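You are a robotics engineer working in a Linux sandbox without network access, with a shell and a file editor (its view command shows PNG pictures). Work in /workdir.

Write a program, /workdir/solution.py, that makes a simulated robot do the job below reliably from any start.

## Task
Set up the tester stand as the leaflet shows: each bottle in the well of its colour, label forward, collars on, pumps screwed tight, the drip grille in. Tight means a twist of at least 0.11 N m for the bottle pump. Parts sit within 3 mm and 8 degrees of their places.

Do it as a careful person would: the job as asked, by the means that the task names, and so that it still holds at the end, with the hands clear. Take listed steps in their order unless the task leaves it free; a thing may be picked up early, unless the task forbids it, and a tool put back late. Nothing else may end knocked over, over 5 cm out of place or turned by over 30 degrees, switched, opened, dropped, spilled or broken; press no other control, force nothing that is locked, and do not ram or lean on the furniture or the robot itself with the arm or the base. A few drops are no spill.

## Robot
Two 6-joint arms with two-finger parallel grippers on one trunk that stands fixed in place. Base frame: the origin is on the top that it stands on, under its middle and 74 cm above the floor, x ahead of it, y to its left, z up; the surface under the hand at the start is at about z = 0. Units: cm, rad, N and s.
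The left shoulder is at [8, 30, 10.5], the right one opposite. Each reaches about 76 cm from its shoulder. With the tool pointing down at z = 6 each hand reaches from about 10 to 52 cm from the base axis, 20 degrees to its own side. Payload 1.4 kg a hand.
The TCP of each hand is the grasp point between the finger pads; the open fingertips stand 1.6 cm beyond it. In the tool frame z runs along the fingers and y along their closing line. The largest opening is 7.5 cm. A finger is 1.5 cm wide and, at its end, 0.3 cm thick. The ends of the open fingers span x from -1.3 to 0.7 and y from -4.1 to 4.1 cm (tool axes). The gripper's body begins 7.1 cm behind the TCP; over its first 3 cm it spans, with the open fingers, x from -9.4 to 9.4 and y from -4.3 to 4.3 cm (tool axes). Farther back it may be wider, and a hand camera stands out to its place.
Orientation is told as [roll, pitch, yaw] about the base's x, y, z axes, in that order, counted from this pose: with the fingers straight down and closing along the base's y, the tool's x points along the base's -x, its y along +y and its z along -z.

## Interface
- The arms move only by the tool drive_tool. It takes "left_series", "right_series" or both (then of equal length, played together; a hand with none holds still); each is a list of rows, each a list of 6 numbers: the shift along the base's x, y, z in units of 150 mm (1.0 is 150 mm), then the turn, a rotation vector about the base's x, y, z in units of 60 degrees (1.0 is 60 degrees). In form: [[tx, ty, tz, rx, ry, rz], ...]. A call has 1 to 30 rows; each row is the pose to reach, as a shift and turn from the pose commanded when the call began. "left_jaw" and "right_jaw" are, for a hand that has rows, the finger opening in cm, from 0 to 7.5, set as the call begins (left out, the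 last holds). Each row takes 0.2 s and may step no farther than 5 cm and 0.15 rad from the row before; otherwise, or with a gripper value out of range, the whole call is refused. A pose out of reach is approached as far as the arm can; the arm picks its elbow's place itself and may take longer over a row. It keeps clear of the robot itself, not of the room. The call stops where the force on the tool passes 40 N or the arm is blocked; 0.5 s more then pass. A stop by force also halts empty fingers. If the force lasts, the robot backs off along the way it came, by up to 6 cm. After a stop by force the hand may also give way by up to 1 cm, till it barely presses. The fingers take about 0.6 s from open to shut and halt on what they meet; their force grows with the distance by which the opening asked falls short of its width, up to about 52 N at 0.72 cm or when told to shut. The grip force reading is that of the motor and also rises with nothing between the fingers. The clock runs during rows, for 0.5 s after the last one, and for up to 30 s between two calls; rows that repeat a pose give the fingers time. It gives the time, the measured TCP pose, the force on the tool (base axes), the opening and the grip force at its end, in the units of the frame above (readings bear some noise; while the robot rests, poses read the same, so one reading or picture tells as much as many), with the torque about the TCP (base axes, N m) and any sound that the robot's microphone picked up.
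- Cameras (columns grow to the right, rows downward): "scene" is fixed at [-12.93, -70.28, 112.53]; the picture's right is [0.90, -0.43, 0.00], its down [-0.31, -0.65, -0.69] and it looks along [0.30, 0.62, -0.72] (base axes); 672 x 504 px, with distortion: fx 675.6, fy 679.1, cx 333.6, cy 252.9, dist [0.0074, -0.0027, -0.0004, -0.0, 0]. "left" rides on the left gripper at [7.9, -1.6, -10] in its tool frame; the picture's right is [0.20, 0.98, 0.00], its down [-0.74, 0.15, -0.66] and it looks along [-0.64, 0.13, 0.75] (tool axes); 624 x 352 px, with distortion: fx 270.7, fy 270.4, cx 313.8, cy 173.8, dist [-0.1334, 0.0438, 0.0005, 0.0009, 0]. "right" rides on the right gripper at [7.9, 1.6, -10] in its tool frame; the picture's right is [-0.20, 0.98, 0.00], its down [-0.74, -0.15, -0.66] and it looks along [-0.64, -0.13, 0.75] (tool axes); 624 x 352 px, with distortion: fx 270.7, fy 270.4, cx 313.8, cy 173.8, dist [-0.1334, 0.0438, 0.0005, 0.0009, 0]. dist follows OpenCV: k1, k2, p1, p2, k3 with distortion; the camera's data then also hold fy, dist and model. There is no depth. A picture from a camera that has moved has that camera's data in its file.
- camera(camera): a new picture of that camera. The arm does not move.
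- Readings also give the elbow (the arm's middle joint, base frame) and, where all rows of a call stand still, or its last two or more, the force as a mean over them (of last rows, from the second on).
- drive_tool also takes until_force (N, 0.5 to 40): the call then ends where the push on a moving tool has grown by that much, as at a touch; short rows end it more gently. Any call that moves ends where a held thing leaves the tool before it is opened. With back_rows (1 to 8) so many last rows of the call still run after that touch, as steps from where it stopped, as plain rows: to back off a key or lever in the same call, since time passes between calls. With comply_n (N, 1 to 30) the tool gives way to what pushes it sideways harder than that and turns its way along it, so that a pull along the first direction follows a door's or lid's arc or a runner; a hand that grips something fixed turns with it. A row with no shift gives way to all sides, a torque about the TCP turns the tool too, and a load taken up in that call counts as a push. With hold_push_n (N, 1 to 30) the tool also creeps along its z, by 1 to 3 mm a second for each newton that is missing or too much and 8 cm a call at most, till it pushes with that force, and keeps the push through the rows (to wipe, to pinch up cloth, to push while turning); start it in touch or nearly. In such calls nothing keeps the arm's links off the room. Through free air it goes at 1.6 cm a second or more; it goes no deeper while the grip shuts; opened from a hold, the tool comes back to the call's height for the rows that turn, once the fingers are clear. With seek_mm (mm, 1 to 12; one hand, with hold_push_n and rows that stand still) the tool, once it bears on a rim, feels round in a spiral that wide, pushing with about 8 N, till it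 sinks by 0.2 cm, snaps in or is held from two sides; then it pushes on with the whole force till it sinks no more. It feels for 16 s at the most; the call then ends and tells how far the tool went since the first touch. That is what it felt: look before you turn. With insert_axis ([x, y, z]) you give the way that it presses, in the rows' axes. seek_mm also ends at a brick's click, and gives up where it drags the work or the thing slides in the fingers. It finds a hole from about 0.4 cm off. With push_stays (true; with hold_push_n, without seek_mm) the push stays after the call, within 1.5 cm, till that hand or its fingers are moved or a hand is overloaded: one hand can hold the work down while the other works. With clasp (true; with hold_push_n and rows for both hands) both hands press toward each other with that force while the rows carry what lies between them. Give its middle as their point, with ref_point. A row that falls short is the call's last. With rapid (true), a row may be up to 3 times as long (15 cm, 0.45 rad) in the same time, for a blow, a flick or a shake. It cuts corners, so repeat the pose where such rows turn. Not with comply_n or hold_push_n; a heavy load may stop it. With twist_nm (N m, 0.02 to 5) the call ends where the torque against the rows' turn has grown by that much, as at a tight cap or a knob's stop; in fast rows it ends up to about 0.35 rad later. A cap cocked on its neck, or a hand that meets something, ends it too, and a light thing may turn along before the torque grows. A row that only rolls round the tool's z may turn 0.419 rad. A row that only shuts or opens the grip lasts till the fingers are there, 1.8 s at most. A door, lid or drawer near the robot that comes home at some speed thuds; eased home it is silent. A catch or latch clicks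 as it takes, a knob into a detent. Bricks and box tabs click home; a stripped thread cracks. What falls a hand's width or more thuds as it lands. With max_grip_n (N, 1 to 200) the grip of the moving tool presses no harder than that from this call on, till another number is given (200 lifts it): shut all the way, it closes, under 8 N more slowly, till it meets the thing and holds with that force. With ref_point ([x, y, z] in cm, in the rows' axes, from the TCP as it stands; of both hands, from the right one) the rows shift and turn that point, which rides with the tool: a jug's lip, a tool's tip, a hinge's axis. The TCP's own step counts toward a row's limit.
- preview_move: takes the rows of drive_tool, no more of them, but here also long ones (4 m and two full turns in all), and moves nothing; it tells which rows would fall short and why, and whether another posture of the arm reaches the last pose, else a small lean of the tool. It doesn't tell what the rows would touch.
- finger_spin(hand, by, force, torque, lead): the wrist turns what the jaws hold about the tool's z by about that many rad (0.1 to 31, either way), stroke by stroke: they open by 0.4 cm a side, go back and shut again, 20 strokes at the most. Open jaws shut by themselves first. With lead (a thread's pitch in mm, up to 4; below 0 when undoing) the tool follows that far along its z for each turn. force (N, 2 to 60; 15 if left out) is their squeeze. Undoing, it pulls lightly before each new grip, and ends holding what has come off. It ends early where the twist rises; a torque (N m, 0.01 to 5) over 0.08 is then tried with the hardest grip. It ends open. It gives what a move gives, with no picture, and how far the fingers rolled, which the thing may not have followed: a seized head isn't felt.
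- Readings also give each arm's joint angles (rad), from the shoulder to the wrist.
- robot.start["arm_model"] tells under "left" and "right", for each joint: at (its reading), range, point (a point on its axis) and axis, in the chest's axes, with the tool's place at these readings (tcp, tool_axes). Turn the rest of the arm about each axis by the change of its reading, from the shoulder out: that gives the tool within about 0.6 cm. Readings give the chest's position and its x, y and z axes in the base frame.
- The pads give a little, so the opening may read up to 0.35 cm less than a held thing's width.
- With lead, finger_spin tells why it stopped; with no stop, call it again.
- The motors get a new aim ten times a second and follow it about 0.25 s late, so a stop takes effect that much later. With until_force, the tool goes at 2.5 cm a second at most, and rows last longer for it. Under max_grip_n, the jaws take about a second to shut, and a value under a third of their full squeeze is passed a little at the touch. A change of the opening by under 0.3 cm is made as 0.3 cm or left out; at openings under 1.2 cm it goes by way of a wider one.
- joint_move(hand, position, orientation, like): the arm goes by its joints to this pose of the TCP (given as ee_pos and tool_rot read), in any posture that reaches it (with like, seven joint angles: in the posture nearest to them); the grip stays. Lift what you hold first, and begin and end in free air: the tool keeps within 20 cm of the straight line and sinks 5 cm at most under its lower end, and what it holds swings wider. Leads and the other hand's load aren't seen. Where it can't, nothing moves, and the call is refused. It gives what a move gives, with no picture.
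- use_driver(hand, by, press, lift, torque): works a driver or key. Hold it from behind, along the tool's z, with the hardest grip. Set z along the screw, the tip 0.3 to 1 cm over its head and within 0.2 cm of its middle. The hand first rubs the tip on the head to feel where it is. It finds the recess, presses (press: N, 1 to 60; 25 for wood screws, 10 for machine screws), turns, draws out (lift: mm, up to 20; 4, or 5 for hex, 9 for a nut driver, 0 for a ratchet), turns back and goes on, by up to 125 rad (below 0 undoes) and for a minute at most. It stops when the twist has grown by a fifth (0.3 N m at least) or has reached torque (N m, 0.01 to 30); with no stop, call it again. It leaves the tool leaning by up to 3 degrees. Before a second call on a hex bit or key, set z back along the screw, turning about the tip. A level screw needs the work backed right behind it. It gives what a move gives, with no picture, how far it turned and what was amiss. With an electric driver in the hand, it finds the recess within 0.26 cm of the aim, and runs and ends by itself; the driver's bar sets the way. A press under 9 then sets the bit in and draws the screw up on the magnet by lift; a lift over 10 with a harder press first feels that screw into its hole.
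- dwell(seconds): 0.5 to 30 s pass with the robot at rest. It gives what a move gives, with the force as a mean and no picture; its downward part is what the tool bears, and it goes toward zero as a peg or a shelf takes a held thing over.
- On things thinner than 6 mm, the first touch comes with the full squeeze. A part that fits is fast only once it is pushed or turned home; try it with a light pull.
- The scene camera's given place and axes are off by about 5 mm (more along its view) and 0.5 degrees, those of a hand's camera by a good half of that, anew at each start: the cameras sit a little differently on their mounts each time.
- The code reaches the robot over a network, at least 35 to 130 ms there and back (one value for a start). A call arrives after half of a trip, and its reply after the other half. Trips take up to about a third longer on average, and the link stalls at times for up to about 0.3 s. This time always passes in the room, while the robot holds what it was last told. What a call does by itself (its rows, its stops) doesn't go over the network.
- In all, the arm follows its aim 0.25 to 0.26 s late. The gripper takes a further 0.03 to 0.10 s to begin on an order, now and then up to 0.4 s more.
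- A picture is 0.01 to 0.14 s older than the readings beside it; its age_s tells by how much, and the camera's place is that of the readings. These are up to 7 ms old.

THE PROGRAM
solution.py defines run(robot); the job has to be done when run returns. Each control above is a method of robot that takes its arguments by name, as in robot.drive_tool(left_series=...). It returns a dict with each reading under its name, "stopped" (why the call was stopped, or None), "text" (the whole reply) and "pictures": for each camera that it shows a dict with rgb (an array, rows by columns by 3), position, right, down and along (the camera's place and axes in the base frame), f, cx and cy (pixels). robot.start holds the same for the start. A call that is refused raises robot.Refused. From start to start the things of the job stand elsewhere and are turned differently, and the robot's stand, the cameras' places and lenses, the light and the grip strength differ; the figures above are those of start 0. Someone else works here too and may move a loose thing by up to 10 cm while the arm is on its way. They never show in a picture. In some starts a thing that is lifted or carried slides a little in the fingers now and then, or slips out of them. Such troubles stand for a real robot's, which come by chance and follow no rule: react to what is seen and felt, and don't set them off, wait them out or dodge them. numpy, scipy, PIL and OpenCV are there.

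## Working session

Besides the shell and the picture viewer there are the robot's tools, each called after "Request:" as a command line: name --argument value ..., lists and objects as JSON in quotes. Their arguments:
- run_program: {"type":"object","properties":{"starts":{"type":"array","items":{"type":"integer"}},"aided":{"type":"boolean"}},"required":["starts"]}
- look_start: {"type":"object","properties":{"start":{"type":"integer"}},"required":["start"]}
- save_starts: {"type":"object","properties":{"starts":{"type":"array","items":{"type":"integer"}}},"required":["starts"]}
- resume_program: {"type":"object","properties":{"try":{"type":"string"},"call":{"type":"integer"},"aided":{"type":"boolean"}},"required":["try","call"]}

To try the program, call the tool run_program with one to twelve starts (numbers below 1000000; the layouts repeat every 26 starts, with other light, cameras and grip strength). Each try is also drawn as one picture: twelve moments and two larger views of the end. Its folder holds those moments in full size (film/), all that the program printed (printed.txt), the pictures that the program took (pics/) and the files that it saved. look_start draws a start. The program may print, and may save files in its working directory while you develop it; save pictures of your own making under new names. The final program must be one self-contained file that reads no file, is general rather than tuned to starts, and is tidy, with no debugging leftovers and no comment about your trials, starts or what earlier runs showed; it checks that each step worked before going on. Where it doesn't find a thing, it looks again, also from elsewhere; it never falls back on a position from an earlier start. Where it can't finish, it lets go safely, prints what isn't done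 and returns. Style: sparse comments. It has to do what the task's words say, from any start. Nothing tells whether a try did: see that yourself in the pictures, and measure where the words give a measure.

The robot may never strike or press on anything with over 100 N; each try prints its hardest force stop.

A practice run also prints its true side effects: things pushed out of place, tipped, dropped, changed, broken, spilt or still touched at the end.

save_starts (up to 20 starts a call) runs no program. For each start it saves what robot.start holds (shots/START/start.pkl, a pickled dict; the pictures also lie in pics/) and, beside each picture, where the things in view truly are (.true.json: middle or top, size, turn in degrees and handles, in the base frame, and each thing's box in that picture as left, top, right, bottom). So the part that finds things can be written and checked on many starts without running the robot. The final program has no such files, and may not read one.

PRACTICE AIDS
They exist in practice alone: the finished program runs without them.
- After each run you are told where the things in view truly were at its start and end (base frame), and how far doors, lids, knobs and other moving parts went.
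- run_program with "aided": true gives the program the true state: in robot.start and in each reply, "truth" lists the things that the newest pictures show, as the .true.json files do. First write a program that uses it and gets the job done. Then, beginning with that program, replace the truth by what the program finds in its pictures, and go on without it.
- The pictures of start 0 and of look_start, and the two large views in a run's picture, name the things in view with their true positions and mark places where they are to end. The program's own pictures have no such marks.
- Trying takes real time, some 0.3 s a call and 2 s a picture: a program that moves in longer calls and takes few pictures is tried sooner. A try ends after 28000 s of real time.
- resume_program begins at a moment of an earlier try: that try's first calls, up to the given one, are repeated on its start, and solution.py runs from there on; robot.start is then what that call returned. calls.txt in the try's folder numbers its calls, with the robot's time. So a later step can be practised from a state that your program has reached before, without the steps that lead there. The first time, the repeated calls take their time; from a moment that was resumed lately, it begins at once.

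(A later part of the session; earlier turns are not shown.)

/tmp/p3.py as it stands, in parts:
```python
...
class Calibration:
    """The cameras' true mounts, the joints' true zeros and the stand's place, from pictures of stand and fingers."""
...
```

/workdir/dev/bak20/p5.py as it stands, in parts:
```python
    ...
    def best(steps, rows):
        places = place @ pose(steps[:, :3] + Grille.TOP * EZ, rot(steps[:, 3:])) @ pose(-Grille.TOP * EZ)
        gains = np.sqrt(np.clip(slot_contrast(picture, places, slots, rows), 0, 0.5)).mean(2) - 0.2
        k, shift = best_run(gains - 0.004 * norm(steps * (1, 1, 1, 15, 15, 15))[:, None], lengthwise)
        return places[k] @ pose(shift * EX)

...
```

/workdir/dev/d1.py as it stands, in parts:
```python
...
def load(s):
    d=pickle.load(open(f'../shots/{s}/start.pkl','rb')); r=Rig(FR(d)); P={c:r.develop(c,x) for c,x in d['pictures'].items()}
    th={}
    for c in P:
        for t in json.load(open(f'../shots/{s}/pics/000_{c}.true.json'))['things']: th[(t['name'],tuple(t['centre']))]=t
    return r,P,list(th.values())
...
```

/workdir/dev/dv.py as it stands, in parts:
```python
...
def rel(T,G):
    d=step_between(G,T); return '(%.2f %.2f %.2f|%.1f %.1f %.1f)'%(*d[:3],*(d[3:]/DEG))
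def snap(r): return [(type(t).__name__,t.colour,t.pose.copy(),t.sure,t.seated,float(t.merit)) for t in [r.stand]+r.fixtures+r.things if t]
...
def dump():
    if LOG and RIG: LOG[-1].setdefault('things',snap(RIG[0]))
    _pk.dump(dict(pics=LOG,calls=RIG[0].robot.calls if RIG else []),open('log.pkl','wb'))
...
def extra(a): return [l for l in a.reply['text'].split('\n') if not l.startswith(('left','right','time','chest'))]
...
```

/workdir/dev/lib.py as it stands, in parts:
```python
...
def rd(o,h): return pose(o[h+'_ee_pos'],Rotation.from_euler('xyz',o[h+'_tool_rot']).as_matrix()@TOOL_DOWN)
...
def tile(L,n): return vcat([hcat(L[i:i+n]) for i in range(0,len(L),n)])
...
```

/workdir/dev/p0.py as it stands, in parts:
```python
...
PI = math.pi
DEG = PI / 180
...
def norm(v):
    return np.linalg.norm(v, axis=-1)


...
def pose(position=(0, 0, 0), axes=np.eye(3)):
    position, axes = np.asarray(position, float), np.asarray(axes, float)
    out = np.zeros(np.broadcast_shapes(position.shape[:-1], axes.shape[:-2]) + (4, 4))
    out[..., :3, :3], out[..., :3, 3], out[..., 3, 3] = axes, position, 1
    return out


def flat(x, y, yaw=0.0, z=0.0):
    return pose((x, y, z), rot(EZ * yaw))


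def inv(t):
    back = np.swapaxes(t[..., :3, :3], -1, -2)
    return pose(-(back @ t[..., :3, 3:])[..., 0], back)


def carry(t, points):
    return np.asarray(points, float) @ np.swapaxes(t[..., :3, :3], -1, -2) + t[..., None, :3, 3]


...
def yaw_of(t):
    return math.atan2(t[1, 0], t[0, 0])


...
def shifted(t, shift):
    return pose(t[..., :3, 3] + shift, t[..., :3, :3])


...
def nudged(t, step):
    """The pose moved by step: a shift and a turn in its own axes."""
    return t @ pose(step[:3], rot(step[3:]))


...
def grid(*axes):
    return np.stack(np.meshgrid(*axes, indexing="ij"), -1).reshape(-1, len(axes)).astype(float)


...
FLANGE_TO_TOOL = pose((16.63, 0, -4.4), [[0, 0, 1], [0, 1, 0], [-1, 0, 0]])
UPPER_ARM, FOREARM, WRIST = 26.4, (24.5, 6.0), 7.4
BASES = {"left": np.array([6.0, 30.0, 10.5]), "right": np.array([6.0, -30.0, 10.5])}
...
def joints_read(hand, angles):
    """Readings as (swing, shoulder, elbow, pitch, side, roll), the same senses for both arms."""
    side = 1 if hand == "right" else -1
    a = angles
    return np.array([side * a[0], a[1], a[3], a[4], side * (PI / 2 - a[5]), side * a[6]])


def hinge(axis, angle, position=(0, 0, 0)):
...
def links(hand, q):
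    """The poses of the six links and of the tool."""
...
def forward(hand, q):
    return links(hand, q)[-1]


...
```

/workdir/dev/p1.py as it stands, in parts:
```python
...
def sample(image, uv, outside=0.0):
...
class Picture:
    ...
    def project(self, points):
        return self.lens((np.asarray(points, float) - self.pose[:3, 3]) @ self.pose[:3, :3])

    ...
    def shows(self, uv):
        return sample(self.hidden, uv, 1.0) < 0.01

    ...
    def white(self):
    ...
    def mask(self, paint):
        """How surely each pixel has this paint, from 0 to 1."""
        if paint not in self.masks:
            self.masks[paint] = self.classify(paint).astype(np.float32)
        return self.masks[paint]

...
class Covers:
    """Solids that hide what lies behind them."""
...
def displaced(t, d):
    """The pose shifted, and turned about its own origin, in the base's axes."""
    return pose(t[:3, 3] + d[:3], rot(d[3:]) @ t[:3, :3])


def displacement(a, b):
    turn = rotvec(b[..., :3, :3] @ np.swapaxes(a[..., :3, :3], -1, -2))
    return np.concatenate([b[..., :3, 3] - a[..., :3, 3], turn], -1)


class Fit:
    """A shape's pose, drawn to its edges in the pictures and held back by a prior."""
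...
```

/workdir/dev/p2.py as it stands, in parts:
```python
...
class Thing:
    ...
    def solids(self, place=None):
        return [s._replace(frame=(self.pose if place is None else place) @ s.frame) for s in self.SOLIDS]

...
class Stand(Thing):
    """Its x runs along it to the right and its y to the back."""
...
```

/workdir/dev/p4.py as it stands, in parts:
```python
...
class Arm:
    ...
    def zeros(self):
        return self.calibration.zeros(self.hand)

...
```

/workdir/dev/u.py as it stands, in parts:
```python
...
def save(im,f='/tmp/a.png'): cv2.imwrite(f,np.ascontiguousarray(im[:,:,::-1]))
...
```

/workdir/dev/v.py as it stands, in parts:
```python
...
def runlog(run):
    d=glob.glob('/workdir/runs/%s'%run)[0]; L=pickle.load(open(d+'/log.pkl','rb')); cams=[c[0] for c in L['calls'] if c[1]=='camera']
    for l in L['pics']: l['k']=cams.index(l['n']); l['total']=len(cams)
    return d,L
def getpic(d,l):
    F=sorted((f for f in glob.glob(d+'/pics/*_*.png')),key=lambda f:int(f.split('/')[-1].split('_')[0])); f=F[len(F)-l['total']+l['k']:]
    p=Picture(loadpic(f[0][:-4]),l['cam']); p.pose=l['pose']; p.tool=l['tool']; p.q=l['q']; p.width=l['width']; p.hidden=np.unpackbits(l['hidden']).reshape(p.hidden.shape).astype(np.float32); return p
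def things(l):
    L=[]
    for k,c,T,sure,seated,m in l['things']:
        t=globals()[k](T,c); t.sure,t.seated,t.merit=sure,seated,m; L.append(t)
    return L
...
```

View /tmp/a.png

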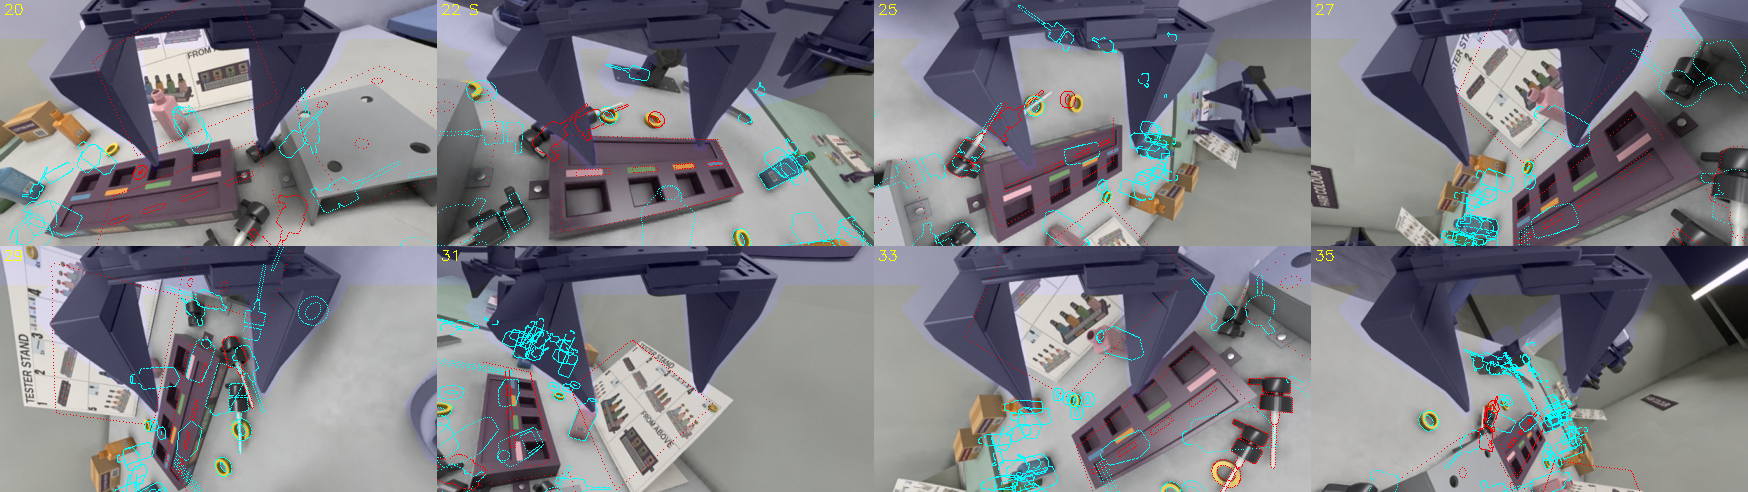

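```bash
cd /workdir/dev; sed -n '/^class Stand/,/^class /p' p2.py; cat > /tmp/c.py <<'E'
from v import *
np.set_printoptions(precision=3,suppress=True,linewidth=170)
d,L=runlog('036_start2001'); ims=[]
for l in L['pics']:
    if l['cam']=='scene': continue
    p=getpic(d,l); T=things(l); st=T[0]
    cov=Covers([s for t in T[1:] if t.sure for s in t.solids()])
    f=Fit(st.draw,st.pose,[p],(1.5,1.5,1.5,.06,.06,.06),(16,10,6,4,3,2,2),covers=cov)
    uv=p.project(carry(f.pose,grid(np.arange(-15,15.1,1),[-6.9,6.8],[Stand.TOP]))); ok=p.shows(uv); h,s=p.chroma
    print(l['n'],l['cam'],l['stand'],'q %.2f sup %.0f share %.2f'%(f.quality,f.support,f.share),displacement(st.pose,f.pose),'hue %.0f sat %.2f light %.2f'%tuple(np.median(sample(a.astype(np.float32),uv[ok])) for a in (h,s,p.light)),p.white.round())
    if l['n'] in (12,20,22,27,31,33): ims.append((255*np.dstack([p.mask('purple')]*3)).astype(np.uint8)[::-1,::-1][::2,::2])
save(tile(ims,3))
E
PYTHONPATH=.:$PYTHONPATH python /tmp/c.py
```

```text
class Stand(Thing):
    """Its x runs along it to the right and its y to the back."""

    LENGTH, DEPTH, TOP = 16.4, 6.25, 3.2
    WELLS = grid((np.arange(4) - 1.5) * 8.2, [2.76], [0.8])
    TROUGH = np.array([0, -3.5, 2.6])
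    TAGS = grid(WELLS[:, 0], [-0.375], [TOP + 0.04])
    SOLIDS = block(LENGTH, DEPTH, 0, TOP), block(LENGTH + 2.2, 1.4, 0, 0.4)
    colours = ("tag",) * 4

    def draw(self, edges):
        def free(points):
            return (points[:, 2] > self.TOP - 0.01) | ((np.abs(points[:, 1]) > 2) & (points[:, 1] > 0.01 - self.DEPTH))

        edges.outline(corners(self.SOLIDS[0]), "purple", 0.7, keep=free)
        for tag, paint in zip(self.TAGS, self.colours):
            edges.outline(tag + grid([-2.3, 2.3], [-0.445, 0.445], [0]), paint)


class Rack(Thing):
10 left True q 0.90 sup 157 share 0.92 [-0.002  0.009  0.    -0.001  0.    -0.001] hue 6 sat 0.10 light 0.54 [146. 141. 136.]
12 left True q 0.91 sup 165 share 0.95 [-0.028 -0.013  0.04  -0.002  0.006 -0.001] hue 59 sat 0.01 light 0.81 [137. 133. 128.]
15 left True q 0.93 sup 148 share 0.84 [ 0.005 -0.006 -0.011 -0.001  0.001 -0.001] hue 28 sat 0.01 light 0.75 [146. 142. 137.]
17 left True q 0.93 sup 112 share 0.64 [ 0.021  0.001 -0.027 -0.001 -0.002 -0.   ] hue 40 sat 0.01 light 1.01 [150. 145. 140.]
20 right False q 0.12 sup 21 share 0.95 [-2.5    0.102 -0.662  0.115 -0.024 -0.105] hue 7 sat 0.34 light 0.53 [131. 130. 130.]
22 right True q 0.71 sup 152 share 0.90 [ 0.72  -1.483  1.328 -0.002 -0.08  -0.001] hue 17 sat 0.02 light 0.39 [139. 137. 133.]
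25 right False q 0.83 sup 156 share 0.99 [ 0.816 -0.857  3.089  0.016 -0.077 -0.056] hue 17 sat 0.01 light 1.07 [143. 141. 136.]
27 right False q 0.23 sup 44 share 0.98 [ 2.365 -0.791 -0.724  0.144 -0.104 -0.05 ] hue 37 sat 0.23 light 0.50 [141. 138. 135.]
29 right False q 0.27 sup 47 share 0.92 [-3.954  0.413  1.077  0.022 -0.134 -0.021] hue -59 sat 0.30 light 0.78 [137. 134. 131.]
31 right False q 0.96 sup 169 share 0.93 [ 1.128 -3.948  0.106 -0.054 -0.061 -0.027] hue 19 sat 0.01 light 0.95 [142. 139. 136.]
33 right False q 0.49 sup 106 share 0.92 [ 2.45   0.427  0.995 -0.124 -0.118 -0.052] hue 90 sat 0.01 light 0.94 [142. 139. 135.]
35 right False q 0.86 sup 140 share 0.86 [ 2.936 -4.092 -0.262 -0.05  -0.043 -0.082] hue -32 sat 0.02 light 0.95 [158. 156. 154.]
38 right False q 0.87 sup 185 share 0.86 [ 1.097 -1.182  2.131  0.    -0.098 -0.005] hue -32 sat 0.01 light 0.87 [135. 133. 130.]
40 right False q 0.11 sup 20 share 0.94 [ 0.772 -1.056  0.246  0.094 -0.094 -0.042] hue 40 sat 0.33 light 0.44 [137. 134. 130.]
43 right False q 0.84 sup 182 share 0.91 [ 2.417 -1.301  1.562  0.011 -0.107 -0.026] hue 89 sat 0.01 light 0.92 [131. 129. 125.]
45 right False q 0.85 sup 159 share 0.99 [ 0.796 -1.491  2.353  0.004 -0.085 -0.041] hue 5 sat 0.01 light 1.07 [145. 142. 138.]
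47 right False q 0.86 sup 163 share 1.00 [-0.326 -0.42   3.205  0.003 -0.055  0.001] hue 18 sat 0.02 light 0.96 [133. 131. 127.]
49 right False q 0.16 sup 23 share 0.76 [-1.039  1.38  -0.14   0.035 -0.006  0.011] hue -26 sat 0.32 light 0.74 [130. 124. 123.]
51 right False q 0.26 sup 47 share 0.94 [-4.355 -0.48   1.762  0.021 -0.107 -0.028] hue 15 sat 0.33 light 0.76 [149. 147. 142.]
53 right False q 0.53 sup 91 share 0.91 [ 1.344 -0.531 -2.608 -0.126  0.027 -0.066] hue -74 sat 0.01 light 0.97 [146. 144. 140.]
```

```bash
cd /workdir/dev; cat > /tmp/c.py <<'E'
from v import *
from scipy.optimize import least_squares
np.set_printoptions(precision=3,suppress=True,linewidth=170)
d,L=runlog('036_start2001'); S=[]
l0=[l for l in L['pics'] if l['cam']=='right'][-1]; x0=l0['x']
cal=Calibration({}); 
import json
c0=L['calls'][0][3]
st=things(l0)[0]
# given mount
l=[l for l in L['pics'] if l['n']==25][0]
M=inv(forward('right',l['q']+l['x'][18:24]))@getpic(d,l).pose
o=[c for c in L['calls'] if c[0]==24][0][3]; G=inv(rd(o,'right'))@getpic(d,l).given
rng=np.random.default_rng(0)
for l in L['pics']:
    if l['cam']!='right': continue
    p=getpic(d,l); best=None
    for k in range(14):
        f=Fit(st.draw,displaced(st.pose,rng.normal(size=6)*np.repeat([2,.06],3)*(k>0)),[p],(3,3,3,.12,.12,.12),(26,16,10,6,4,3,2,2),st.pose)
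        if best is None or f.support>best.support: best=f
        if best.quality>.8: break
    print(l['n'],'%.2f'%best.quality,end='; ')
    if best.quality>.7: S.append((l['n'],l['q'],inv(best.pose)@p.pose,p))
def res(x,raw=False):
    R=[]
    for n,q,C,p in S:
        cam=forward('right',q+x[6:12])@nudged(G,x[:6]); sp=flat(x[12],x[13],x[14])@st.pose if 0 else st.pose
        R.append(displacement(cam@inv(C),sp))
    R=np.array(R)
    return R if raw else np.r_[(R/np.repeat([.1,.004],3)).ravel(),(x[:12]-np.r_[x0[12:18],np.zeros(6)])/np.r_[Calibration.MOUNT,[.3]*6]]
r=least_squares(res,np.zeros(12),loss='soft_l1'); print(); print(r.x); print(np.c_[[s[0] for s in S],res(r.x,True)])
E
PYTHONPATH=.:$PYTHONPATH python /tmp/c.py
```

```text
20 0.87; 22 0.72; 25 0.82; 27 0.86; 29 0.85; 31 0.95; 33 0.83; 35 0.56; 38 0.87; 40 0.87; 43 0.84; 45 0.84; 47 0.86; 49 0.96; 51 0.81; 53 0.55; 
[-0.56   0.044  1.04  -0.003 -0.009  0.003 -0.056  0.039 -0.024  0.144  0.035 -0.124]
[[20.     0.348  0.052  0.921 -0.009  0.004  0.014]
 [22.     0.853  0.065  0.492 -0.016  0.004  0.02 ]
 [25.     0.068 -1.076  0.027 -0.027  0.025  0.035]
 [27.    -0.2   -0.045  0.182 -0.005  0.026  0.019]
 [29.     0.79  -0.046 -0.767  0.013  0.015  0.02 ]
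 [31.     0.077  1.406  0.679  0.024 -0.006  0.031]
 [33.     0.082  0.262  0.141 -0.011 -0.     0.022]
 [38.     0.704 -0.255  0.06  -0.012  0.017  0.016]
 [40.    -0.183  0.027 -0.072 -0.003  0.025  0.021]
 [43.    -0.148  0.035 -0.387 -0.02   0.008  0.022]
 [45.     0.256 -0.399  0.688 -0.005  0.026  0.027]
 [47.     0.81   0.271  0.012  0.007 -0.009  0.034]
 [49.     0.199  0.445 -0.068  0.005 -0.011  0.034]
 [51.     0.29  -0.21  -0.653  0.004  0.023  0.015]]
```

```bash
cd /workdir/dev; cat >> /tmp/c.py <<'E'
pickle.dump(([s[:3] for s in S],G,st.pose,x0),open('/tmp/S.pkl','wb'))
E
PYTHONPATH=.:$PYTHONPATH python /tmp/c.py >/dev/null; cat > /tmp/c2.py <<'E'
from v import *
from scipy.optimize import least_squares
np.set_printoptions(precision=3,suppress=True,linewidth=170)
S,G,SP,x0=pickle.load(open('/tmp/S.pkl','rb')); print('stand',SP[:3,3],yaw_of(SP)/DEG)
def mk(extra):
  def res(x,raw=False):
    R=[]
    for n,q,C in S:
        cam=forward('right',q+x[6:12]+extra(q,x[15:]))@nudged(G,x[:6]); sp=SP@flat(*x[12:15])
        R.append(displacement(cam@inv(C),sp))
    R=np.array(R)
    return R if raw else np.r_[(R/np.repeat([.1,.004],3)).ravel(),(x[:12]-np.r_[x0[12:18],np.zeros(6)])/np.r_[Calibration.MOUNT,[.3]*6],x[15:]/.3,x[6]/.02]
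  return res
for name,ex in (('const',lambda q,y:0),('scale',lambda q,y:y*q)):
    res=mk(ex); r=least_squares(res,np.zeros(21),loss='soft_l1'); print(name,r.x,r.cost); print(np.abs(res(r.x,True)).mean(0)); T=SP@flat(*r.x[12:15]); print(T[:3,3],yaw_of(T)/DEG)
E
PYTHONPATH=.:$PYTHONPATH python /tmp/c2.py
```

```text
stand [34.123 23.129  0.   ] -90.4965760687832
const [-0.725  0.291  0.112 -0.008 -0.002  0.007  0.003  0.025  0.009  0.137  0.026 -0.098 -0.199 -3.774  0.012  0.     0.     0.     0.     0.     0.   ] 119.49214556028632
[0.137 0.242 0.3   0.008 0.009 0.004]
[30.351 23.36   0.   ] -89.78834555753647
scale [-0.774  0.158  0.503 -0.003 -0.002  0.007  0.007  0.005  0.013  0.155  0.026 -0.098 -0.205 -4.018  0.016 -0.001  0.012 -0.    -0.011 -0.014  0.   ] 109.17378475701898
[0.142 0.238 0.267 0.007 0.008 0.003]
[30.107 23.368  0.   ] -89.57144308670573
```

```bash
cd /workdir/dev; cat > /tmp/c2.py <<'E'
from v import *
from scipy.optimize import least_squares
np.set_printoptions(precision=3,suppress=True,linewidth=170)
S,G,SP,x0=pickle.load(open('/tmp/S.pkl','rb')); SP=flat(33.74,23,-PI/2)
def fk(q,e):
    T=hinge(2,q[0],BASES['right']); T=nudged(pose(BASES['right']),e[0])@hinge(2,q[0])
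    for k,step in enumerate((hinge(1, q[1], (2, 0, 0)), hinge(1, q[2] - PI / 2, (0, 0, UPPER_ARM)),hinge(1, q[3], (FOREARM[0], 0, FOREARM[1])), hinge(2, q[4], (WRIST, 0, 0)),hinge(0, q[5]))):
        T=nudged(T@pose(step[:3,3]),e[k+1])@pose(axes=step[:3,:3])
    return T@FLANGE_TO_TOOL
def fit(free):
    def res(x,raw=False):
        e=np.zeros((6,6))
        for k,(i,j) in enumerate(free): e[i,j]=x[12+k]
        R=np.array([displacement(fk(q+x[6:12],e)@nudged(G,x[:6])@inv(C),SP) for n,q,C in S])
        return R if raw else np.r_[(R/np.repeat([.1,.004],3)).ravel(),(x[:12]-np.r_[x0[12:18],np.zeros(6)])/np.r_[Calibration.MOUNT,[.3]*6],x[12:]/5]
    r=least_squares(res,np.zeros(12+len(free)),loss='soft_l1'); return r.cost,r.x,res(r.x,True)
print(fit([])[:2])
free=[]
for it in range(3):
    R=sorted([(fit(free+[(i,j)]),i,j) for i in range(6) for j in range(6) if (i,j) not in free],key=lambda r:r[0][0])
    for (c,x,r),i,j in R[:3]: print(it,(i,j),'%.0f'%c,x,np.abs(r).mean(0))
    free.append(R[0][1:])
print(np.c_[[s[0] for s in S],R[0][0][2]])
E
PYTHONPATH=.:$PYTHONPATH python /tmp/c2.py
```

```text
(np.float64(263.6854210655522), array([-0.578,  0.112,  0.926, -0.004, -0.008,  0.003, -0.05 ,  0.034, -0.016,  0.143,  0.034, -0.123]))
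0 (0, 0) 121 [-0.712  0.367  0.011 -0.008 -0.003  0.006 -0.002  0.019  0.016  0.136  0.026 -0.099  3.211] [0.143 0.242 0.311 0.008 0.009 0.004]
0 (5, 1) 203 [-0.335 -0.124  0.869 -0.008 -0.011 -0.002 -0.037  0.02   0.004  0.131  0.05  -0.117 -1.773] [0.267 0.319 0.387 0.015 0.011 0.008]
0 (1, 1) 205 [-0.551  0.107  0.749 -0.005 -0.005  0.004 -0.018  0.046 -0.029  0.145  0.032 -0.11  -2.02 ] [0.195 0.613 0.372 0.01  0.011 0.006]
1 (2, 5) 114 [-0.735  0.329  0.028 -0.01  -0.002  0.007  0.013  0.016  0.019  0.135  0.03  -0.099  3.257 -0.019] [0.161 0.225 0.288 0.007 0.008 0.004]
1 (3, 5) 116 [-0.737  0.329  0.127 -0.008 -0.002  0.007 -0.009  0.019  0.013  0.138  0.024 -0.099  3.023  0.009] [0.142 0.238 0.3   0.008 0.008 0.004]
1 (2, 2) 118 [-0.716  0.434 -0.117 -0.008 -0.002  0.007  0.001  0.021  0.011  0.137  0.024 -0.097  3.369 -0.301] [0.125 0.214 0.316 0.008 0.009 0.004]
2 (2, 2) 110 [-0.749  0.395 -0.099 -0.009 -0.001  0.007  0.016  0.017  0.015  0.135  0.028 -0.097  3.378 -0.018 -0.263] [0.136 0.205 0.292 0.008 0.008 0.004]
2 (5, 1) 111 [-0.696  0.275  0.075 -0.01  -0.002  0.007  0.012  0.016  0.018  0.134  0.032 -0.099  2.956 -0.018 -0.351] [0.152 0.212 0.285 0.007 0.008 0.004]
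2 (3, 5) 111 [-0.754  0.322  0.099 -0.009 -0.001  0.008  0.006  0.016  0.017  0.136  0.027 -0.099  3.141 -0.015  0.007] [0.152 0.225 0.285 0.008 0.008 0.004]
[[20.    -0.175 -0.352  0.454 -0.006  0.009 -0.004]
 [22.     0.041  0.053  0.177  0.003 -0.008 -0.003]
 [25.    -0.21  -0.915  0.004 -0.035  0.011  0.006]
 [27.    -0.056 -0.     0.455 -0.006  0.008 -0.001]
 [29.     0.465  0.13  -0.141  0.012 -0.009  0.   ]
 [31.     0.064  0.499  0.383  0.009 -0.017  0.002]
 [33.     0.013  0.087 -0.075  0.005 -0.009  0.002]
 [38.     0.067 -0.07  -0.189  0.004  0.003 -0.01 ]
 [40.    -0.026  0.101  0.231 -0.004  0.006  0.   ]
 [43.    -0.243 -0.144 -0.586 -0.003 -0.001  0.002]
 [45.    -0.041 -0.255  0.648 -0.013  0.013 -0.002]
 [47.     0.087  0.192 -0.413 -0.003 -0.014  0.007]
 [49.     0.374  0.01  -0.335 -0.006 -0.002  0.008]
 [51.    -0.039 -0.063  0.002  0.003 -0.002 -0.004]]
```

```bash
cd /workdir/dev; cat > /tmp/c3.py <<'E'
from v import *
np.set_printoptions(precision=3,suppress=True,linewidth=170)
d,L=runlog('036_start2001')
for c in L['calls'][::5]:
    o=c[3]
    if 'right_joint angles' in o:
        q=joints_read('right',o['right_joint angles']); print(c[0],q,displacement(forward('right',q),rd(o,'right')),o['right_joint angles'][2],o.get('chest position'))
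Z={}
for dd in sorted(glob.glob('/workdir/runs/0[23]*/log.pkl')):
    try: P=pickle.load(open(dd,'rb'))['pics']
    except: continue
    if len(P)>100:
        x=P[-1]['x']
        for h,k in (('left',6),('right',18)):
            if abs(x[k+3])>.055 or abs(x[k])>.05: print(dd.split('/')[-2],h,x[k:k+6],sum(p['stand'] for p in P if p['cam']==h),sum(1 for p in P if p['cam']==h))
E
PYTHONPATH=.:$PYTHONPATH python /tmp/c3.py
```

```text
1 [0.01  0.422 1.279 1.388 0.011 0.012] [-0.02   0.02   0.004 -0.     0.    -0.   ] 0.0 [-0.01, 0.0, 10.49]
11 [-0.798 -0.11   1.573  1.365  0.014  0.016] [ 0.005  0.005  0.011 -0.    -0.     0.002] 0.0 [-0.01, 0.0, 10.49]
16 [-0.798 -0.11   1.574  1.365  0.014  0.016] [-0.024  0.034 -0.002  0.001  0.001 -0.   ] 0.0 [-0.01, 0.0, 10.49]
21 [ 1.002  0.442  1.166  0.932  0.135 -1.906] [ 0.025 -0.02   0.071  0.001 -0.001 -0.001] 0.0 [-0.01, 0.0, 10.49]
26 [0.881 0.112 1.845 0.105 0.449 1.131] [ 0.023  0.009  0.081  0.001 -0.001 -0.   ] 0.0 [-0.01, 0.0, 10.49]
36 [ 1.04   0.442  1.189  0.784  0.203 -1.74 ] [-0.038  0.019  0.019 -0.001 -0.001 -0.001] 0.0 [-0.01, 0.0, 10.49]
46 [ 1.592 -0.003  1.7    1.1   -0.637 -0.188] [-0.032  0.01   0.027 -0.001 -0.     0.   ] 0.0 [-0.01, 0.0, 10.49]
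020_start19 left [-0.056  0.001  0.001 -0.059  0.035  0.047] 96 148
022_start48 left [-0.026 -0.007  0.002 -0.086  0.014 -0.078] 9 22
022_start51 left [-0.055 -0.001  0.002 -0.008  0.036 -0.004] 111 205
022_start51 right [-0.056  0.023  0.004  0.133  0.025 -0.103] 11 39
029_start1013 left [-0.068  0.     0.    -0.007  0.035 -0.003] 107 211
029_start1013 right [-0.058  0.013  0.017  0.138  0.023 -0.099] 6 15
029_start51 left [-0.07   0.001 -0.001 -0.006  0.035 -0.004] 109 190
029_start51 right [-0.062  0.007  0.029  0.13   0.031 -0.093] 10 43
034_start25 left [-0.065  0.001 -0.002 -0.004  0.037 -0.009] 98 181
034_start25 right [-0.064  0.018  0.009  0.138  0.033 -0.103] 11 37
```

```bash
cd /workdir/dev; cat > /tmp/c4.py <<'E'
from v import *
from scipy.optimize import least_squares
np.set_printoptions(precision=2,suppress=True,linewidth=190)
out={}
for dd in sorted(glob.glob('/workdir/runs/0[23]*/log.pkl'))[::-1]:
    name=dd.split('/')[-2]; lay=int(name.split('start')[1])%26
    if lay in out: continue
    try: d,L=runlog(name)
    except: continue
    P=L['pics']
    if len(P)<200 or not P[-1].get('things'): continue
    T={}
    for l in P[-12:]:
        for t in l['truth'] or []:
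            if 'tester bottle' in t['name'] and abs(t['centre'][2]-6.5)<.1: T[t['name'].split()[0]]=np.array(t['centre'])
    if len(T)<4: continue
    u=T['pink']-T['blue']; yaw=round(math.atan2(u[1],u[0])/(PI/4))*PI/4; m=np.mean(list(T.values()),0); SP=flat(m[0],m[1],yaw)@flat(0,-2.76)
    rec={}
    for h,k in (('left',0),('right',12)):
        l=[l for l in P if l['cam']==h][3]; o=[c for c in L['calls'] if c[0]<l['n'] and h+'_ee_pos' in c[3]][-1][3]; G=inv(rd(o,h))@getpic(d,l).given
        S=[l for l in P if l['cam']==h and l['stand']]
        rec[h]=(G,P[-1]['x'][k:k+12],np.array([l['q'] for l in S]),np.array([inv(l['things'][0][2])@l['pose'] for l in S]),joints_read(h,L['calls'][0][3][h+'_joint angles']))
    out[lay]=(name,SP,rec)
pickle.dump(out,open('/tmp/cal.pkl','wb')); print(sorted(out))
E
PYTHONPATH=.:$PYTHONPATH python /tmp/c4.py; cat > /tmp/c5.py <<'E'
from lib import *
from scipy.optimize import least_squares
np.set_printoptions(precision=2,suppress=True,linewidth=190)
out=pickle.load(open('/tmp/cal.pkl','rb')); A=[]
for lay,(name,SP,rec) in sorted(out.items()):
  for h,(G,x0,Q,C,q0) in rec.items():
    if len(Q)<25: continue
    def res(x,w):
        R=displacement(shifted(forward(h,Q+x[6:12]),x[12:])@nudged(G,x[:6])@inv(C),SP)
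        return np.r_[(R/np.repeat([.1,.004],3)).ravel(),(x[:6]-x0[:6])/np.array(Calibration.MOUNT)*8,x[6:12]/.3,x[12:]/w]
    a,b=[least_squares(res,np.r_[x0,0,0,0],loss='soft_l1',args=(w,)) for w in (1e-3,3)]
    H=(forward(h,q0)-forward(h,q0+b.x[6:12]))[:3,3]; A.append(np.r_[b.x[12:],H])
    print(lay,h[0],len(Q),'%.2f %.2f'%(a.cost/len(Q),b.cost/len(Q)),'deg',(b.x[6:12]/DEG).round(1),'shift',b.x[12:],'H',H)
A=np.array(A); print([np.corrcoef(A[:,i],A[:,3+i])[0,1].round(2) for i in range(3)],A.std(0),A.mean(0))
E
PYTHONPATH=.:$PYTHONPATH python /tmp/c5.py
```

```text
[0, 3, 5, 8, 9, 10, 12, 13, 15, 16, 17, 18, 19, 20, 21, 22, 23, 25]
0 l 101 4.67 2.06 deg [ 0.2 -0.3  0.2  2.2 -1.2  0.8] shift [ 0.96  0.15 -0.4 ] H [1.01 0.21 0.07]
3 l 54 3.15 2.25 deg [ 0.4  0.3 -0.6  0.1  0.3  1.1] shift [-0.54 -0.23 -0.4 ] H [-0.19 -0.36 -0.15]
3 r 90 5.12 2.92 deg [ 0.6 -0.1  0.7  1.8 -1.1  1.1] shift [ 1.    0.08 -0.3 ] H [ 1.05 -0.12  0.05]
5 l 71 3.96 2.53 deg [-0.3  0.1  0.4 -2.4  1.1  1.7] shift [-0.75 -0.39  0.21] H [-0.39 -0.89  0.04]
5 r 32 3.62 2.74 deg [ 0.3  0.5 -0.4  2.4 -1.  -0.2] shift [ 0.69 -0.01 -0.09] H [ 0.81  0.12 -0.09]
8 l 45 4.44 2.82 deg [-0.6  0.4  1.1  1.4  2.3 -1.2] shift [ 0.78 -0.01  0.23] H [ 0.84 -0.32  0.7 ]
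8 r 71 3.24 2.15 deg [-0.5  0.6 -1.3 -0.1  0.7 -0.4] shift [-0.69 -0.   -0.4 ] H [-0.56  0.11 -0.14]
9 r 114 2.01 1.84 deg [-0.3  0.4 -0.3  0.1  1.2  1.8] shift [ 0.09 -0.21 -0.09] H [-0.09 -0.28  0.1 ]
10 l 93 4.53 2.49 deg [ 0.4  0.6 -0.9  3.1 -0.7  2. ] shift [ 0.9  -0.1  -0.53] H [ 0.72  0.62 -0.07]
10 r 26 4.48 4.43 deg [-0.2  0.7 -0.5  0.1  0.8 -2. ] shift [ 0.13  0.02 -0.22] H [-0.16  0.04  0.23]
12 r 96 2.86 2.15 deg [ 0.3  0.2 -0.6  0.5 -1.6 -4.8] shift [-0.15  0.49 -0.14] H [-0.03  0.68 -0.13]
13 r 115 4.34 2.08 deg [ 0.2 -0.2  0.1  2.1 -1.  -1.2] shift [ 0.85  0.16 -0.21] H [ 0.92  0.27 -0.25]
15 r 85 4.31 2.33 deg [ 0.   0.1 -0.8 -1.4 -0.1  0. ] shift [-0.92 -0.11 -0.22] H [-0.89  0.01 -0.17]
16 l 100 3.05 2.23 deg [-0.9 -0.5  0.8  0.4  3.  -1.8] shift [ 0.46 -0.22 -0.1 ] H [0.58 0.07 0.16]
17 r 110 3.34 1.98 deg [-0.1 -0.5  0.4  0.8 -0.1 -5.8] shift [ 0.43  0.48 -0.1 ] H [ 0.48  0.55 -0.18]
18 l 81 2.26 2.09 deg [-0.5 -0.4  0.3  0.1  1.1 -1.6] shift [ 0.2   0.11 -0.2 ] H [ 0.21  0.04 -0.02]
19 l 96 6.28 1.90 deg [-0.9  0.5 -0.6 -3.3  2.   2.8] shift [-1.51 -0.02  0.05] H [-0.86 -1.44 -0.33]
19 r 84 5.42 2.35 deg [ 0.1  0.3 -0.3  3.3 -0.5  0.9] shift [ 1.22 -0.01 -0.4 ] H [ 1.23  0.   -0.25]
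20 l 109 2.45 2.20 deg [-0.3 -0.3  0.3 -0.7  1.  -3.4] shift [-0.24  0.07 -0.07] H [-0.19 -0.06 -0.02]
21 r 53 2.17 1.29 deg [ 0.7  0.5 -0.5 -0.8 -2.1  1.2] shift [-0.62  0.08  0.17] H [-0.56  0.1   0.14]
22 r 106 2.98 2.04 deg [ 0.6 -0.7  1.  -2.6 -1.2 -2.8] shift [-0.52  0.14  0.15] H [-0.69  0.2   0.17]
23 l 63 3.17 2.82 deg [ 0.8  0.6 -0.1  0.7 -2.3 -1.4] shift [0.15 0.27 0.04] H [-0.21  0.41  0.2 ]
23 r 60 5.03 2.73 deg [-0.   0.3 -1.1  4.3 -1.5 -0.1] shift [ 1.32  0.44 -0.97] H [ 1.34  0.48 -0.6 ]
25 l 98 1.73 1.63 deg [-0.7 -0.3  0.  -0.2  2.1 -0.3] shift [-0.06 -0.12 -0.19] H [-0.02 -0.3  -0.14]
[np.float64(0.96), np.float64(0.63), np.float64(0.64)] [0.74 0.22 0.26 0.68 0.46 0.24] [ 0.13  0.04 -0.17  0.18  0.01 -0.03]
```

```bash
cd /workdir/dev; grep -n "forward(\|inverse(\|links(\|arm_balls(\|BASES\|Room(\|room\.hand" p[0-9a-c].py | grep -v "^p0" | cut -c1-165; sed -n '1,/^class Trouble/p' p4.py; grep -n "MAST =" -A3 p*.py
```

```text
p2.py:134:        return self.top[2] < 5 and self.raked < 5 and min(norm((self.centre - base)[:2]) for base in BASES.values()) > 59
p2.py:433:def arm_balls(hand, q, at_tool):
p2.py:434:    frames = links(hand, q)
p3.py:37:        return forward(camera, q + self.zeros(camera, x)) @ self.mount(camera, x)
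p4.py:49:        balls = arm_balls(self.hand, q, at_tool)
p4.py:52:        column = np.hypot(norm(hand[..., :2] - BASES[self.hand][:2]), np.maximum(hand[..., 2] - 12, 0)) - 7.3 - hand[..., 3]
p4.py:54:        tip = forward(self.hand, q)[:, None, :3, 3]
p4.py:67:    hand = room.hand
p4.py:74:        tools = forward(hand, q)
p4.py:86:        heights = [carry(forward(hand, nodes[:, None] * share + nodes * (1 - share)), at_tool[::9, :3])[..., 2].min(-1)
p4.py:134:        self.reading = inverse(hand, self.shown)[0]
p4.py:150:        return self.error @ forward(self.hand, self.q)
p4.py:153:        return inverse(self.hand, tools, self.zeros)
p4.py:163:        frames = links(self.hand, q)
p4.py:164:        lever = sum(share * norm(frames[k][..., :2, 3] - BASES[self.hand][:2])
p4.py:174:            step = displacement(*forward(self.hand, chain[k:k + 2]))
p4.py:182:            rows = displacement(forward(self.hand, self.aim), forward(self.hand, part)) / np.repeat([15, PI / 3], 3)
p4.py:214:            tools = forward(self.hand, path[-1] + (q - path[-1]) * np.linspace(0, 1, 9)[:, None])
p6.py:11:    tools = hinge(2, swing, BASES[hand] * (1, 1, 0)) @ pose(np.c_[out, 0 * z, z], rot(lean) @ leaning(turn, 0 * z))
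p6.py:12:    q, margin = inverse(hand, tools)
p6.py:78:        return Room(None, others, []).gaps(np.concatenate([points, 0 * points[..., :1]], -1))
p6.py:82:        balls = [MAST, np.array([(*BASES[other.hand][:2], z, 7.5) for z in (3, 11)])]
p6.py:84:            balls.append(arm_balls(other.hand, other.q, other.balls()[::2] + (0, 0, 0, 1.2)))
p6.py:86:        return Room(arm.hand, self.standing(*without), balls, 0.0 if all_bottles_known or alone else 10.3)
p6.py:96:            reading, _ = inverse(camera, picture.given @ inv(self.calibration.given[camera]))
p6.py:105:            picture.hide(corners(block(5, 5, 0, 11, 5, flat(*BASES[each.hand][:2]))), 1)
p6.py:106:            balls = arm_balls(each.hand, each.q, gripper_balls(each.hand, each.width)[-24:])
p6.py:148:            arm.error = picture.tool @ inv(forward(camera, arm.q))
p6.py:206:        outward = hinge(2, swing * np.sign(BASES[arm.hand][1]), BASES[arm.hand] * (1, 1, 0))
p7.py:28:        out = np.min([norm(points[:, :2] - base[:2]) for base in BASES.values()], 0)
p7.py:187:            cameras = forward(arm.hand, pool) @ self.calibration.mount(arm.hand)
p7.py:302:        for arm in sorted(self.arms.values(), key=lambda arm: norm(BASES[arm.hand] - self.stand.pose[:3, 3])):
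p8.py:13:    return math.atan2(*(thing.centre - BASES[arm.hand])[1::-1])
p8.py:31:    balls, gap = gripper_balls(room.hand, opening), np.full(q.shape[1], FAR)
p8.py:36:    blind = room.gaps(moved_balls(forward(room.hand, q[1]), sight)) < 0
p8.py:64:        out = np.array([norm(points[..., :2] - base[:2]) for base in (*BASES.values(), MAST[0])])
p8.py:89:        room, itself = self.room(arm, thing, alone=True), Room(None, [thing], [])
p8.py:141:        room, gaps = Room(None, self.loose(thing), []), np.zeros(len(grips.width))
p8.py:208:        inward = min(((base - thing.centre) * (1, 1, 0) for base in BASES.values()), key=norm)
p8.py:223:        balls = arm_balls(hand, move.arm.solve(tools[:3 + move.final])[0], gripper_balls(hand, move.opening))
p8.py:224:        return [other for other in self.loose(thing) if Room(hand, [other], []).gaps(balls).min() < margin]
p9.py:18:        inward = unit((BASES[arm.hand] - arm.tool[:3, 3]) * (1, 1, 0))
p9.py:113:        arm = min(self.arms.values(), key=lambda arm: norm(thing.centre - BASES[arm.hand]))


# ---------------------------------------------------------------- keeping clear

FAR = 4.0
MAST = np.array([(0, 0, 2, 6.0)] + [(-0.25 * z, 0, z, 4.0) for z in range(6, 60, 5)])


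def distance_to(solid, points):
    d = np.abs((points - solid.frame[:3, 3]) @ solid.frame[:3, :3]) - solid.half
    x, y = d[..., 0] + solid.radius, d[..., 1] + solid.radius
    side = np.hypot(np.maximum(x, 0), np.maximum(y, 0)) + np.minimum(np.maximum(x, y), 0) - solid.radius
    return np.hypot(np.maximum(side, 0), np.maximum(d[..., 2], 0)) + np.minimum(np.maximum(side, d[..., 2]), 0)


class Room:
    """What one arm has to keep clear of: things, and the balls of the mast and the other arm."""

    def __init__(self, hand, things, balls, ground=0.0):
        self.hand, self.balls, self.ground = hand, balls, ground
        self.solids = [(solid, thing.MARGIN * (k == 0)) for thing in things for k, solid in enumerate(thing.solids())]

    def gaps(self, balls):
        """For each set of balls, the least distance to anything but the table, up to FAR."""
        shape, balls = balls.shape[:-1], balls.reshape(-1, 4)
        gaps = np.full(len(balls), FAR)
        low, high = (balls[:, :3] - balls[:, 3:] - FAR).T.copy(), (balls[:, :3] + balls[:, 3:] + FAR).T.copy()

        def near(centre, size):
            a, b = centre - size, centre + size
            k = np.flatnonzero((low[2] < b[2]) & (low[1] < b[1]) & (high[1] > a[1]))
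            return k[(low[0, k] < b[0]) & (high[0, k] > a[0])]

        for solid, margin in self.solids:
            k = near(solid.frame[:3, 3], np.abs(solid.frame[:3, :3]) @ solid.half)
            if len(k):
                gaps[k] = np.minimum(gaps[k], distance_to(solid, balls[k, :3]) - balls[k, 3] - margin)
        for group in self.balls:
            a, b = (group[:, :3] - group[:, 3:]).min(0), (group[:, :3] + group[:, 3:]).max(0)
            k = near((a + b) / 2, (b - a) / 2)
            if len(k):
                gaps[k] = np.minimum(gaps[k], (cdist(balls[k, :3], group[:, :3]) - group[:, 3]).min(1) - balls[k, 3])
        return gaps.reshape(shape).min(-1)

    def clearance(self, q, at_tool, table=0.0):
        """The arm's least distance to the room and to itself; the table counts as that much farther unless it is hit."""
        if not len(q):
            return np.zeros(0)
        balls = arm_balls(self.hand, q, at_tool)
        own = sum(map(len, LINK_BALLS.values()))
        hand = balls[:, own:]
        column = np.hypot(norm(hand[..., :2] - BASES[self.hand][:2]), np.maximum(hand[..., 2] - 12, 0)) - 7.3 - hand[..., 3]
        folded = norm(hand[:, ::3, None, :3] - balls[:, None, :8, :3]) - hand[:, ::3, None, 3] - balls[:, None, :8, 3]
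        tip = forward(self.hand, q)[:, None, :3, 3]
        balls[..., 3] += 0.04 * np.clip(norm(balls[..., :3] - tip) - 3, 0, 25)
        floor = (balls[:, own - 5:, 2] - balls[:, own - 5:, 3]).min(1) - self.ground
        return np.min([self.gaps(balls), floor + table * (floor > -0.05), column.min(1), folded.min((1, 2)) + 0.5], 0)


def travel(a, b):
    """Roughly how many rows it takes from one posture to another."""
    return norm((b - a) * (11, 10, 9, 7, 7, 6))


def route(room, start, goal, at_tool, pool, cruise, upright=None):
    """Postures that lead clear of the room from start to goal, at the height cruise where that is no long way round."""
    hand = room.hand
    ends = room.clearance(np.array([start, goal]), at_tool, 0.5)

    def between(a, b):
        return a + (b - a) * np.linspace(0, 1, 3 + int(2.2 * travel(a, b)))[:, None]

    def passable(q):
        tools = forward(hand, q)
        grown = [gap - 0.25 + 0.12 * travel(end, q) for gap, end in zip(ends, (start, goal))]
        good = room.clearance(q, at_tool, 0.5) >= np.minimum(2.2, np.minimum(*grown))
        return good if upright is None else good & (tools[:, 2, :3] @ upright[0] > math.cos(upright[1]))

    raised = [end + (0, -lift, bend, pitch, 0, 0) for end in (start, (start + goal) / 2, goal) for lift, bend, pitch in
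              ((0.06, 0, 0.06), (0.12, 0, 0.1), (0.25, 0, 0.1), (0.3, -0.15, 0.1), (0.45, 0.1, 0.1), (0.5, -0.2, 0.2))]
    nearest = pool[np.argsort(travel(start, pool) + travel(goal, pool))]
    for count in (6, 60, 160):
        nodes = np.r_[raised, nearest[:3 * count:3]]
        nodes = nodes[slack(nodes) > 0.1]
        nodes = np.r_[[start, goal], nodes[passable(nodes)] if len(nodes) else nodes]
        heights = [carry(forward(hand, nodes[:, None] * share + nodes * (1 - share)), at_tool[::9, :3])[..., 2].min(-1)
                   for share in (0.17, 0.5, 0.83)]
        toll = np.interp(heights, (0, cruise, 50), (0.15 * cruise, 0, 1.5)).mean(0)
        cost = travel(nodes[:, None], nodes) * (1 + toll) + 3
        known = set()
        for _ in range(40 + count):
            before = dijkstra(cost, indices=0, return_predecessors=True)[1]
            if before[1] < 0:
                break
            way = [1]
            while way[0]:
                way.insert(0, before[way[0]])
            for a, b in zip(way, way[1:]):
                if (a, b) not in known and not passable(between(nodes[a], nodes[b])).all():
                    cost[a, b] = cost[b, a] = np.inf
                    break
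                known.add((a, b))
            else:
                return nodes[way[1:]]
    return None


# ---------------------------------------------------------------- driving an arm

class Trouble(Exception):
p4.py:6:MAST = np.array([(0, 0, 2, 6.0)] + [(-0.25 * z, 0, z, 4.0) for z in range(6, 60, 5)])
p4.py-7-
p4.py-8-
p4.py-9-def distance_to(solid, points):
```

```bash
cd /workdir/dev; cat > /tmp/c5.py <<'E'
from lib import *
from scipy.optimize import least_squares
np.set_printoptions(precision=3,suppress=True,linewidth=190)
out=pickle.load(open('/tmp/cal.pkl','rb'))
HOME=np.array([0.0,0.44,1.31,1.39,0,0])
def levers(h,Q):
    F=links(h,Q); tip=F[6][:,:3,3]; mid=F[5][:,:3,3]; r=lambda p:norm(p[:,:2]-BASES[h][:2])
    sh=.18*r(F[2][:,:3,3])+.36*r(F[3][:,:3,3])+.36*r(mid)+.1*r(tip); el=.5*r(F[3][:,:3,3])+.4*r(mid)+.1*r(tip)-r(F[2][:,:3,3]); wr=.7*r(mid)+.3*r(tip)-r(F[3][:,:3,3])
    return sh/30,el/30,wr/10
for mode in ('none','H','H+z','H+xyz','H+xyz+sag'):
  tot=n=0; X=[]
  for lay,(name,SP,rec) in sorted(out.items()):
   for h,(G,x0,Q,C,q0) in rec.items():
    if len(Q)<25: continue
    lv=levers(h,Q); E=np.zeros((3,len(Q),6)); E[0,:,1],E[1,:,2],E[2,:,3]=lv
    w=np.array([1e-4 if 'xyz' not in mode else .5]*2+[1e-4 if 'z' not in mode else .5]+[.05 if 'sag' in mode else 1e-6]*3)
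    def res(x):
        H=(forward(h,HOME)-forward(h,HOME+x[6:12]))[:3,3]*(mode!='none'); y=x[12:]*w
        R=displacement(shifted(forward(h,Q+x[6:12]+np.tensordot(y[3:],E,1)),H+y[:3])@nudged(G,x[:6])@inv(C),SP)
        return np.r_[(R/np.repeat([.1,.004],3)).ravel(),(x[:6]-x0[:6])/np.array(Calibration.MOUNT)*8,x[6:12]/.3,x[12:]]
    r=least_squares(res,np.r_[x0,np.zeros(6)],loss='soft_l1'); tot+=r.cost; n+=len(Q); X.append(np.r_[r.x[6:12],r.x[12:]*w])
  X=np.array(X); print(mode,'%.2f'%(tot/n),'\n  mean',X.mean(0),'\n  sd  ',X.std(0))
E
PYTHONPATH=.:$PYTHONPATH python /tmp/c5.py
```

```text
none 3.64 
  mean [-0.001  0.006 -0.001  0.003  0.001 -0.01   0.     0.    -0.     0.     0.     0.   ] 
  sd   [0.014 0.021 0.023 0.033 0.025 0.034 0.    0.    0.    0.    0.    0.   ]
H 2.49 
  mean [-0.001  0.001 -0.002  0.01   0.001 -0.01   0.    -0.    -0.     0.     0.     0.   ] 
  sd   [0.009 0.007 0.011 0.033 0.025 0.035 0.    0.    0.    0.    0.    0.   ]
H+z 2.36 
  mean [-0.001  0.001 -0.003  0.011  0.001 -0.01   0.    -0.    -0.143  0.     0.     0.   ] 
  sd   [0.009 0.007 0.011 0.033 0.025 0.036 0.    0.    0.154 0.    0.    0.   ]
H+xyz 2.23 
  mean [-0.     0.002 -0.002  0.009  0.001 -0.01  -0.019 -0.003 -0.141  0.     0.     0.   ] 
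  sd   [0.008 0.007 0.011 0.032 0.025 0.037 0.127 0.112 0.145 0.    0.    0.   ]
H+xyz+sag 2.08 
  mean [-0.001 -0.01   0.001  0.007  0.001 -0.01   0.02   0.002  0.172  0.008  0.003  0.003] 
  sd   [0.008 0.01  0.01  0.032 0.025 0.037 0.159 0.11  0.202 0.006 0.003 0.003]
```

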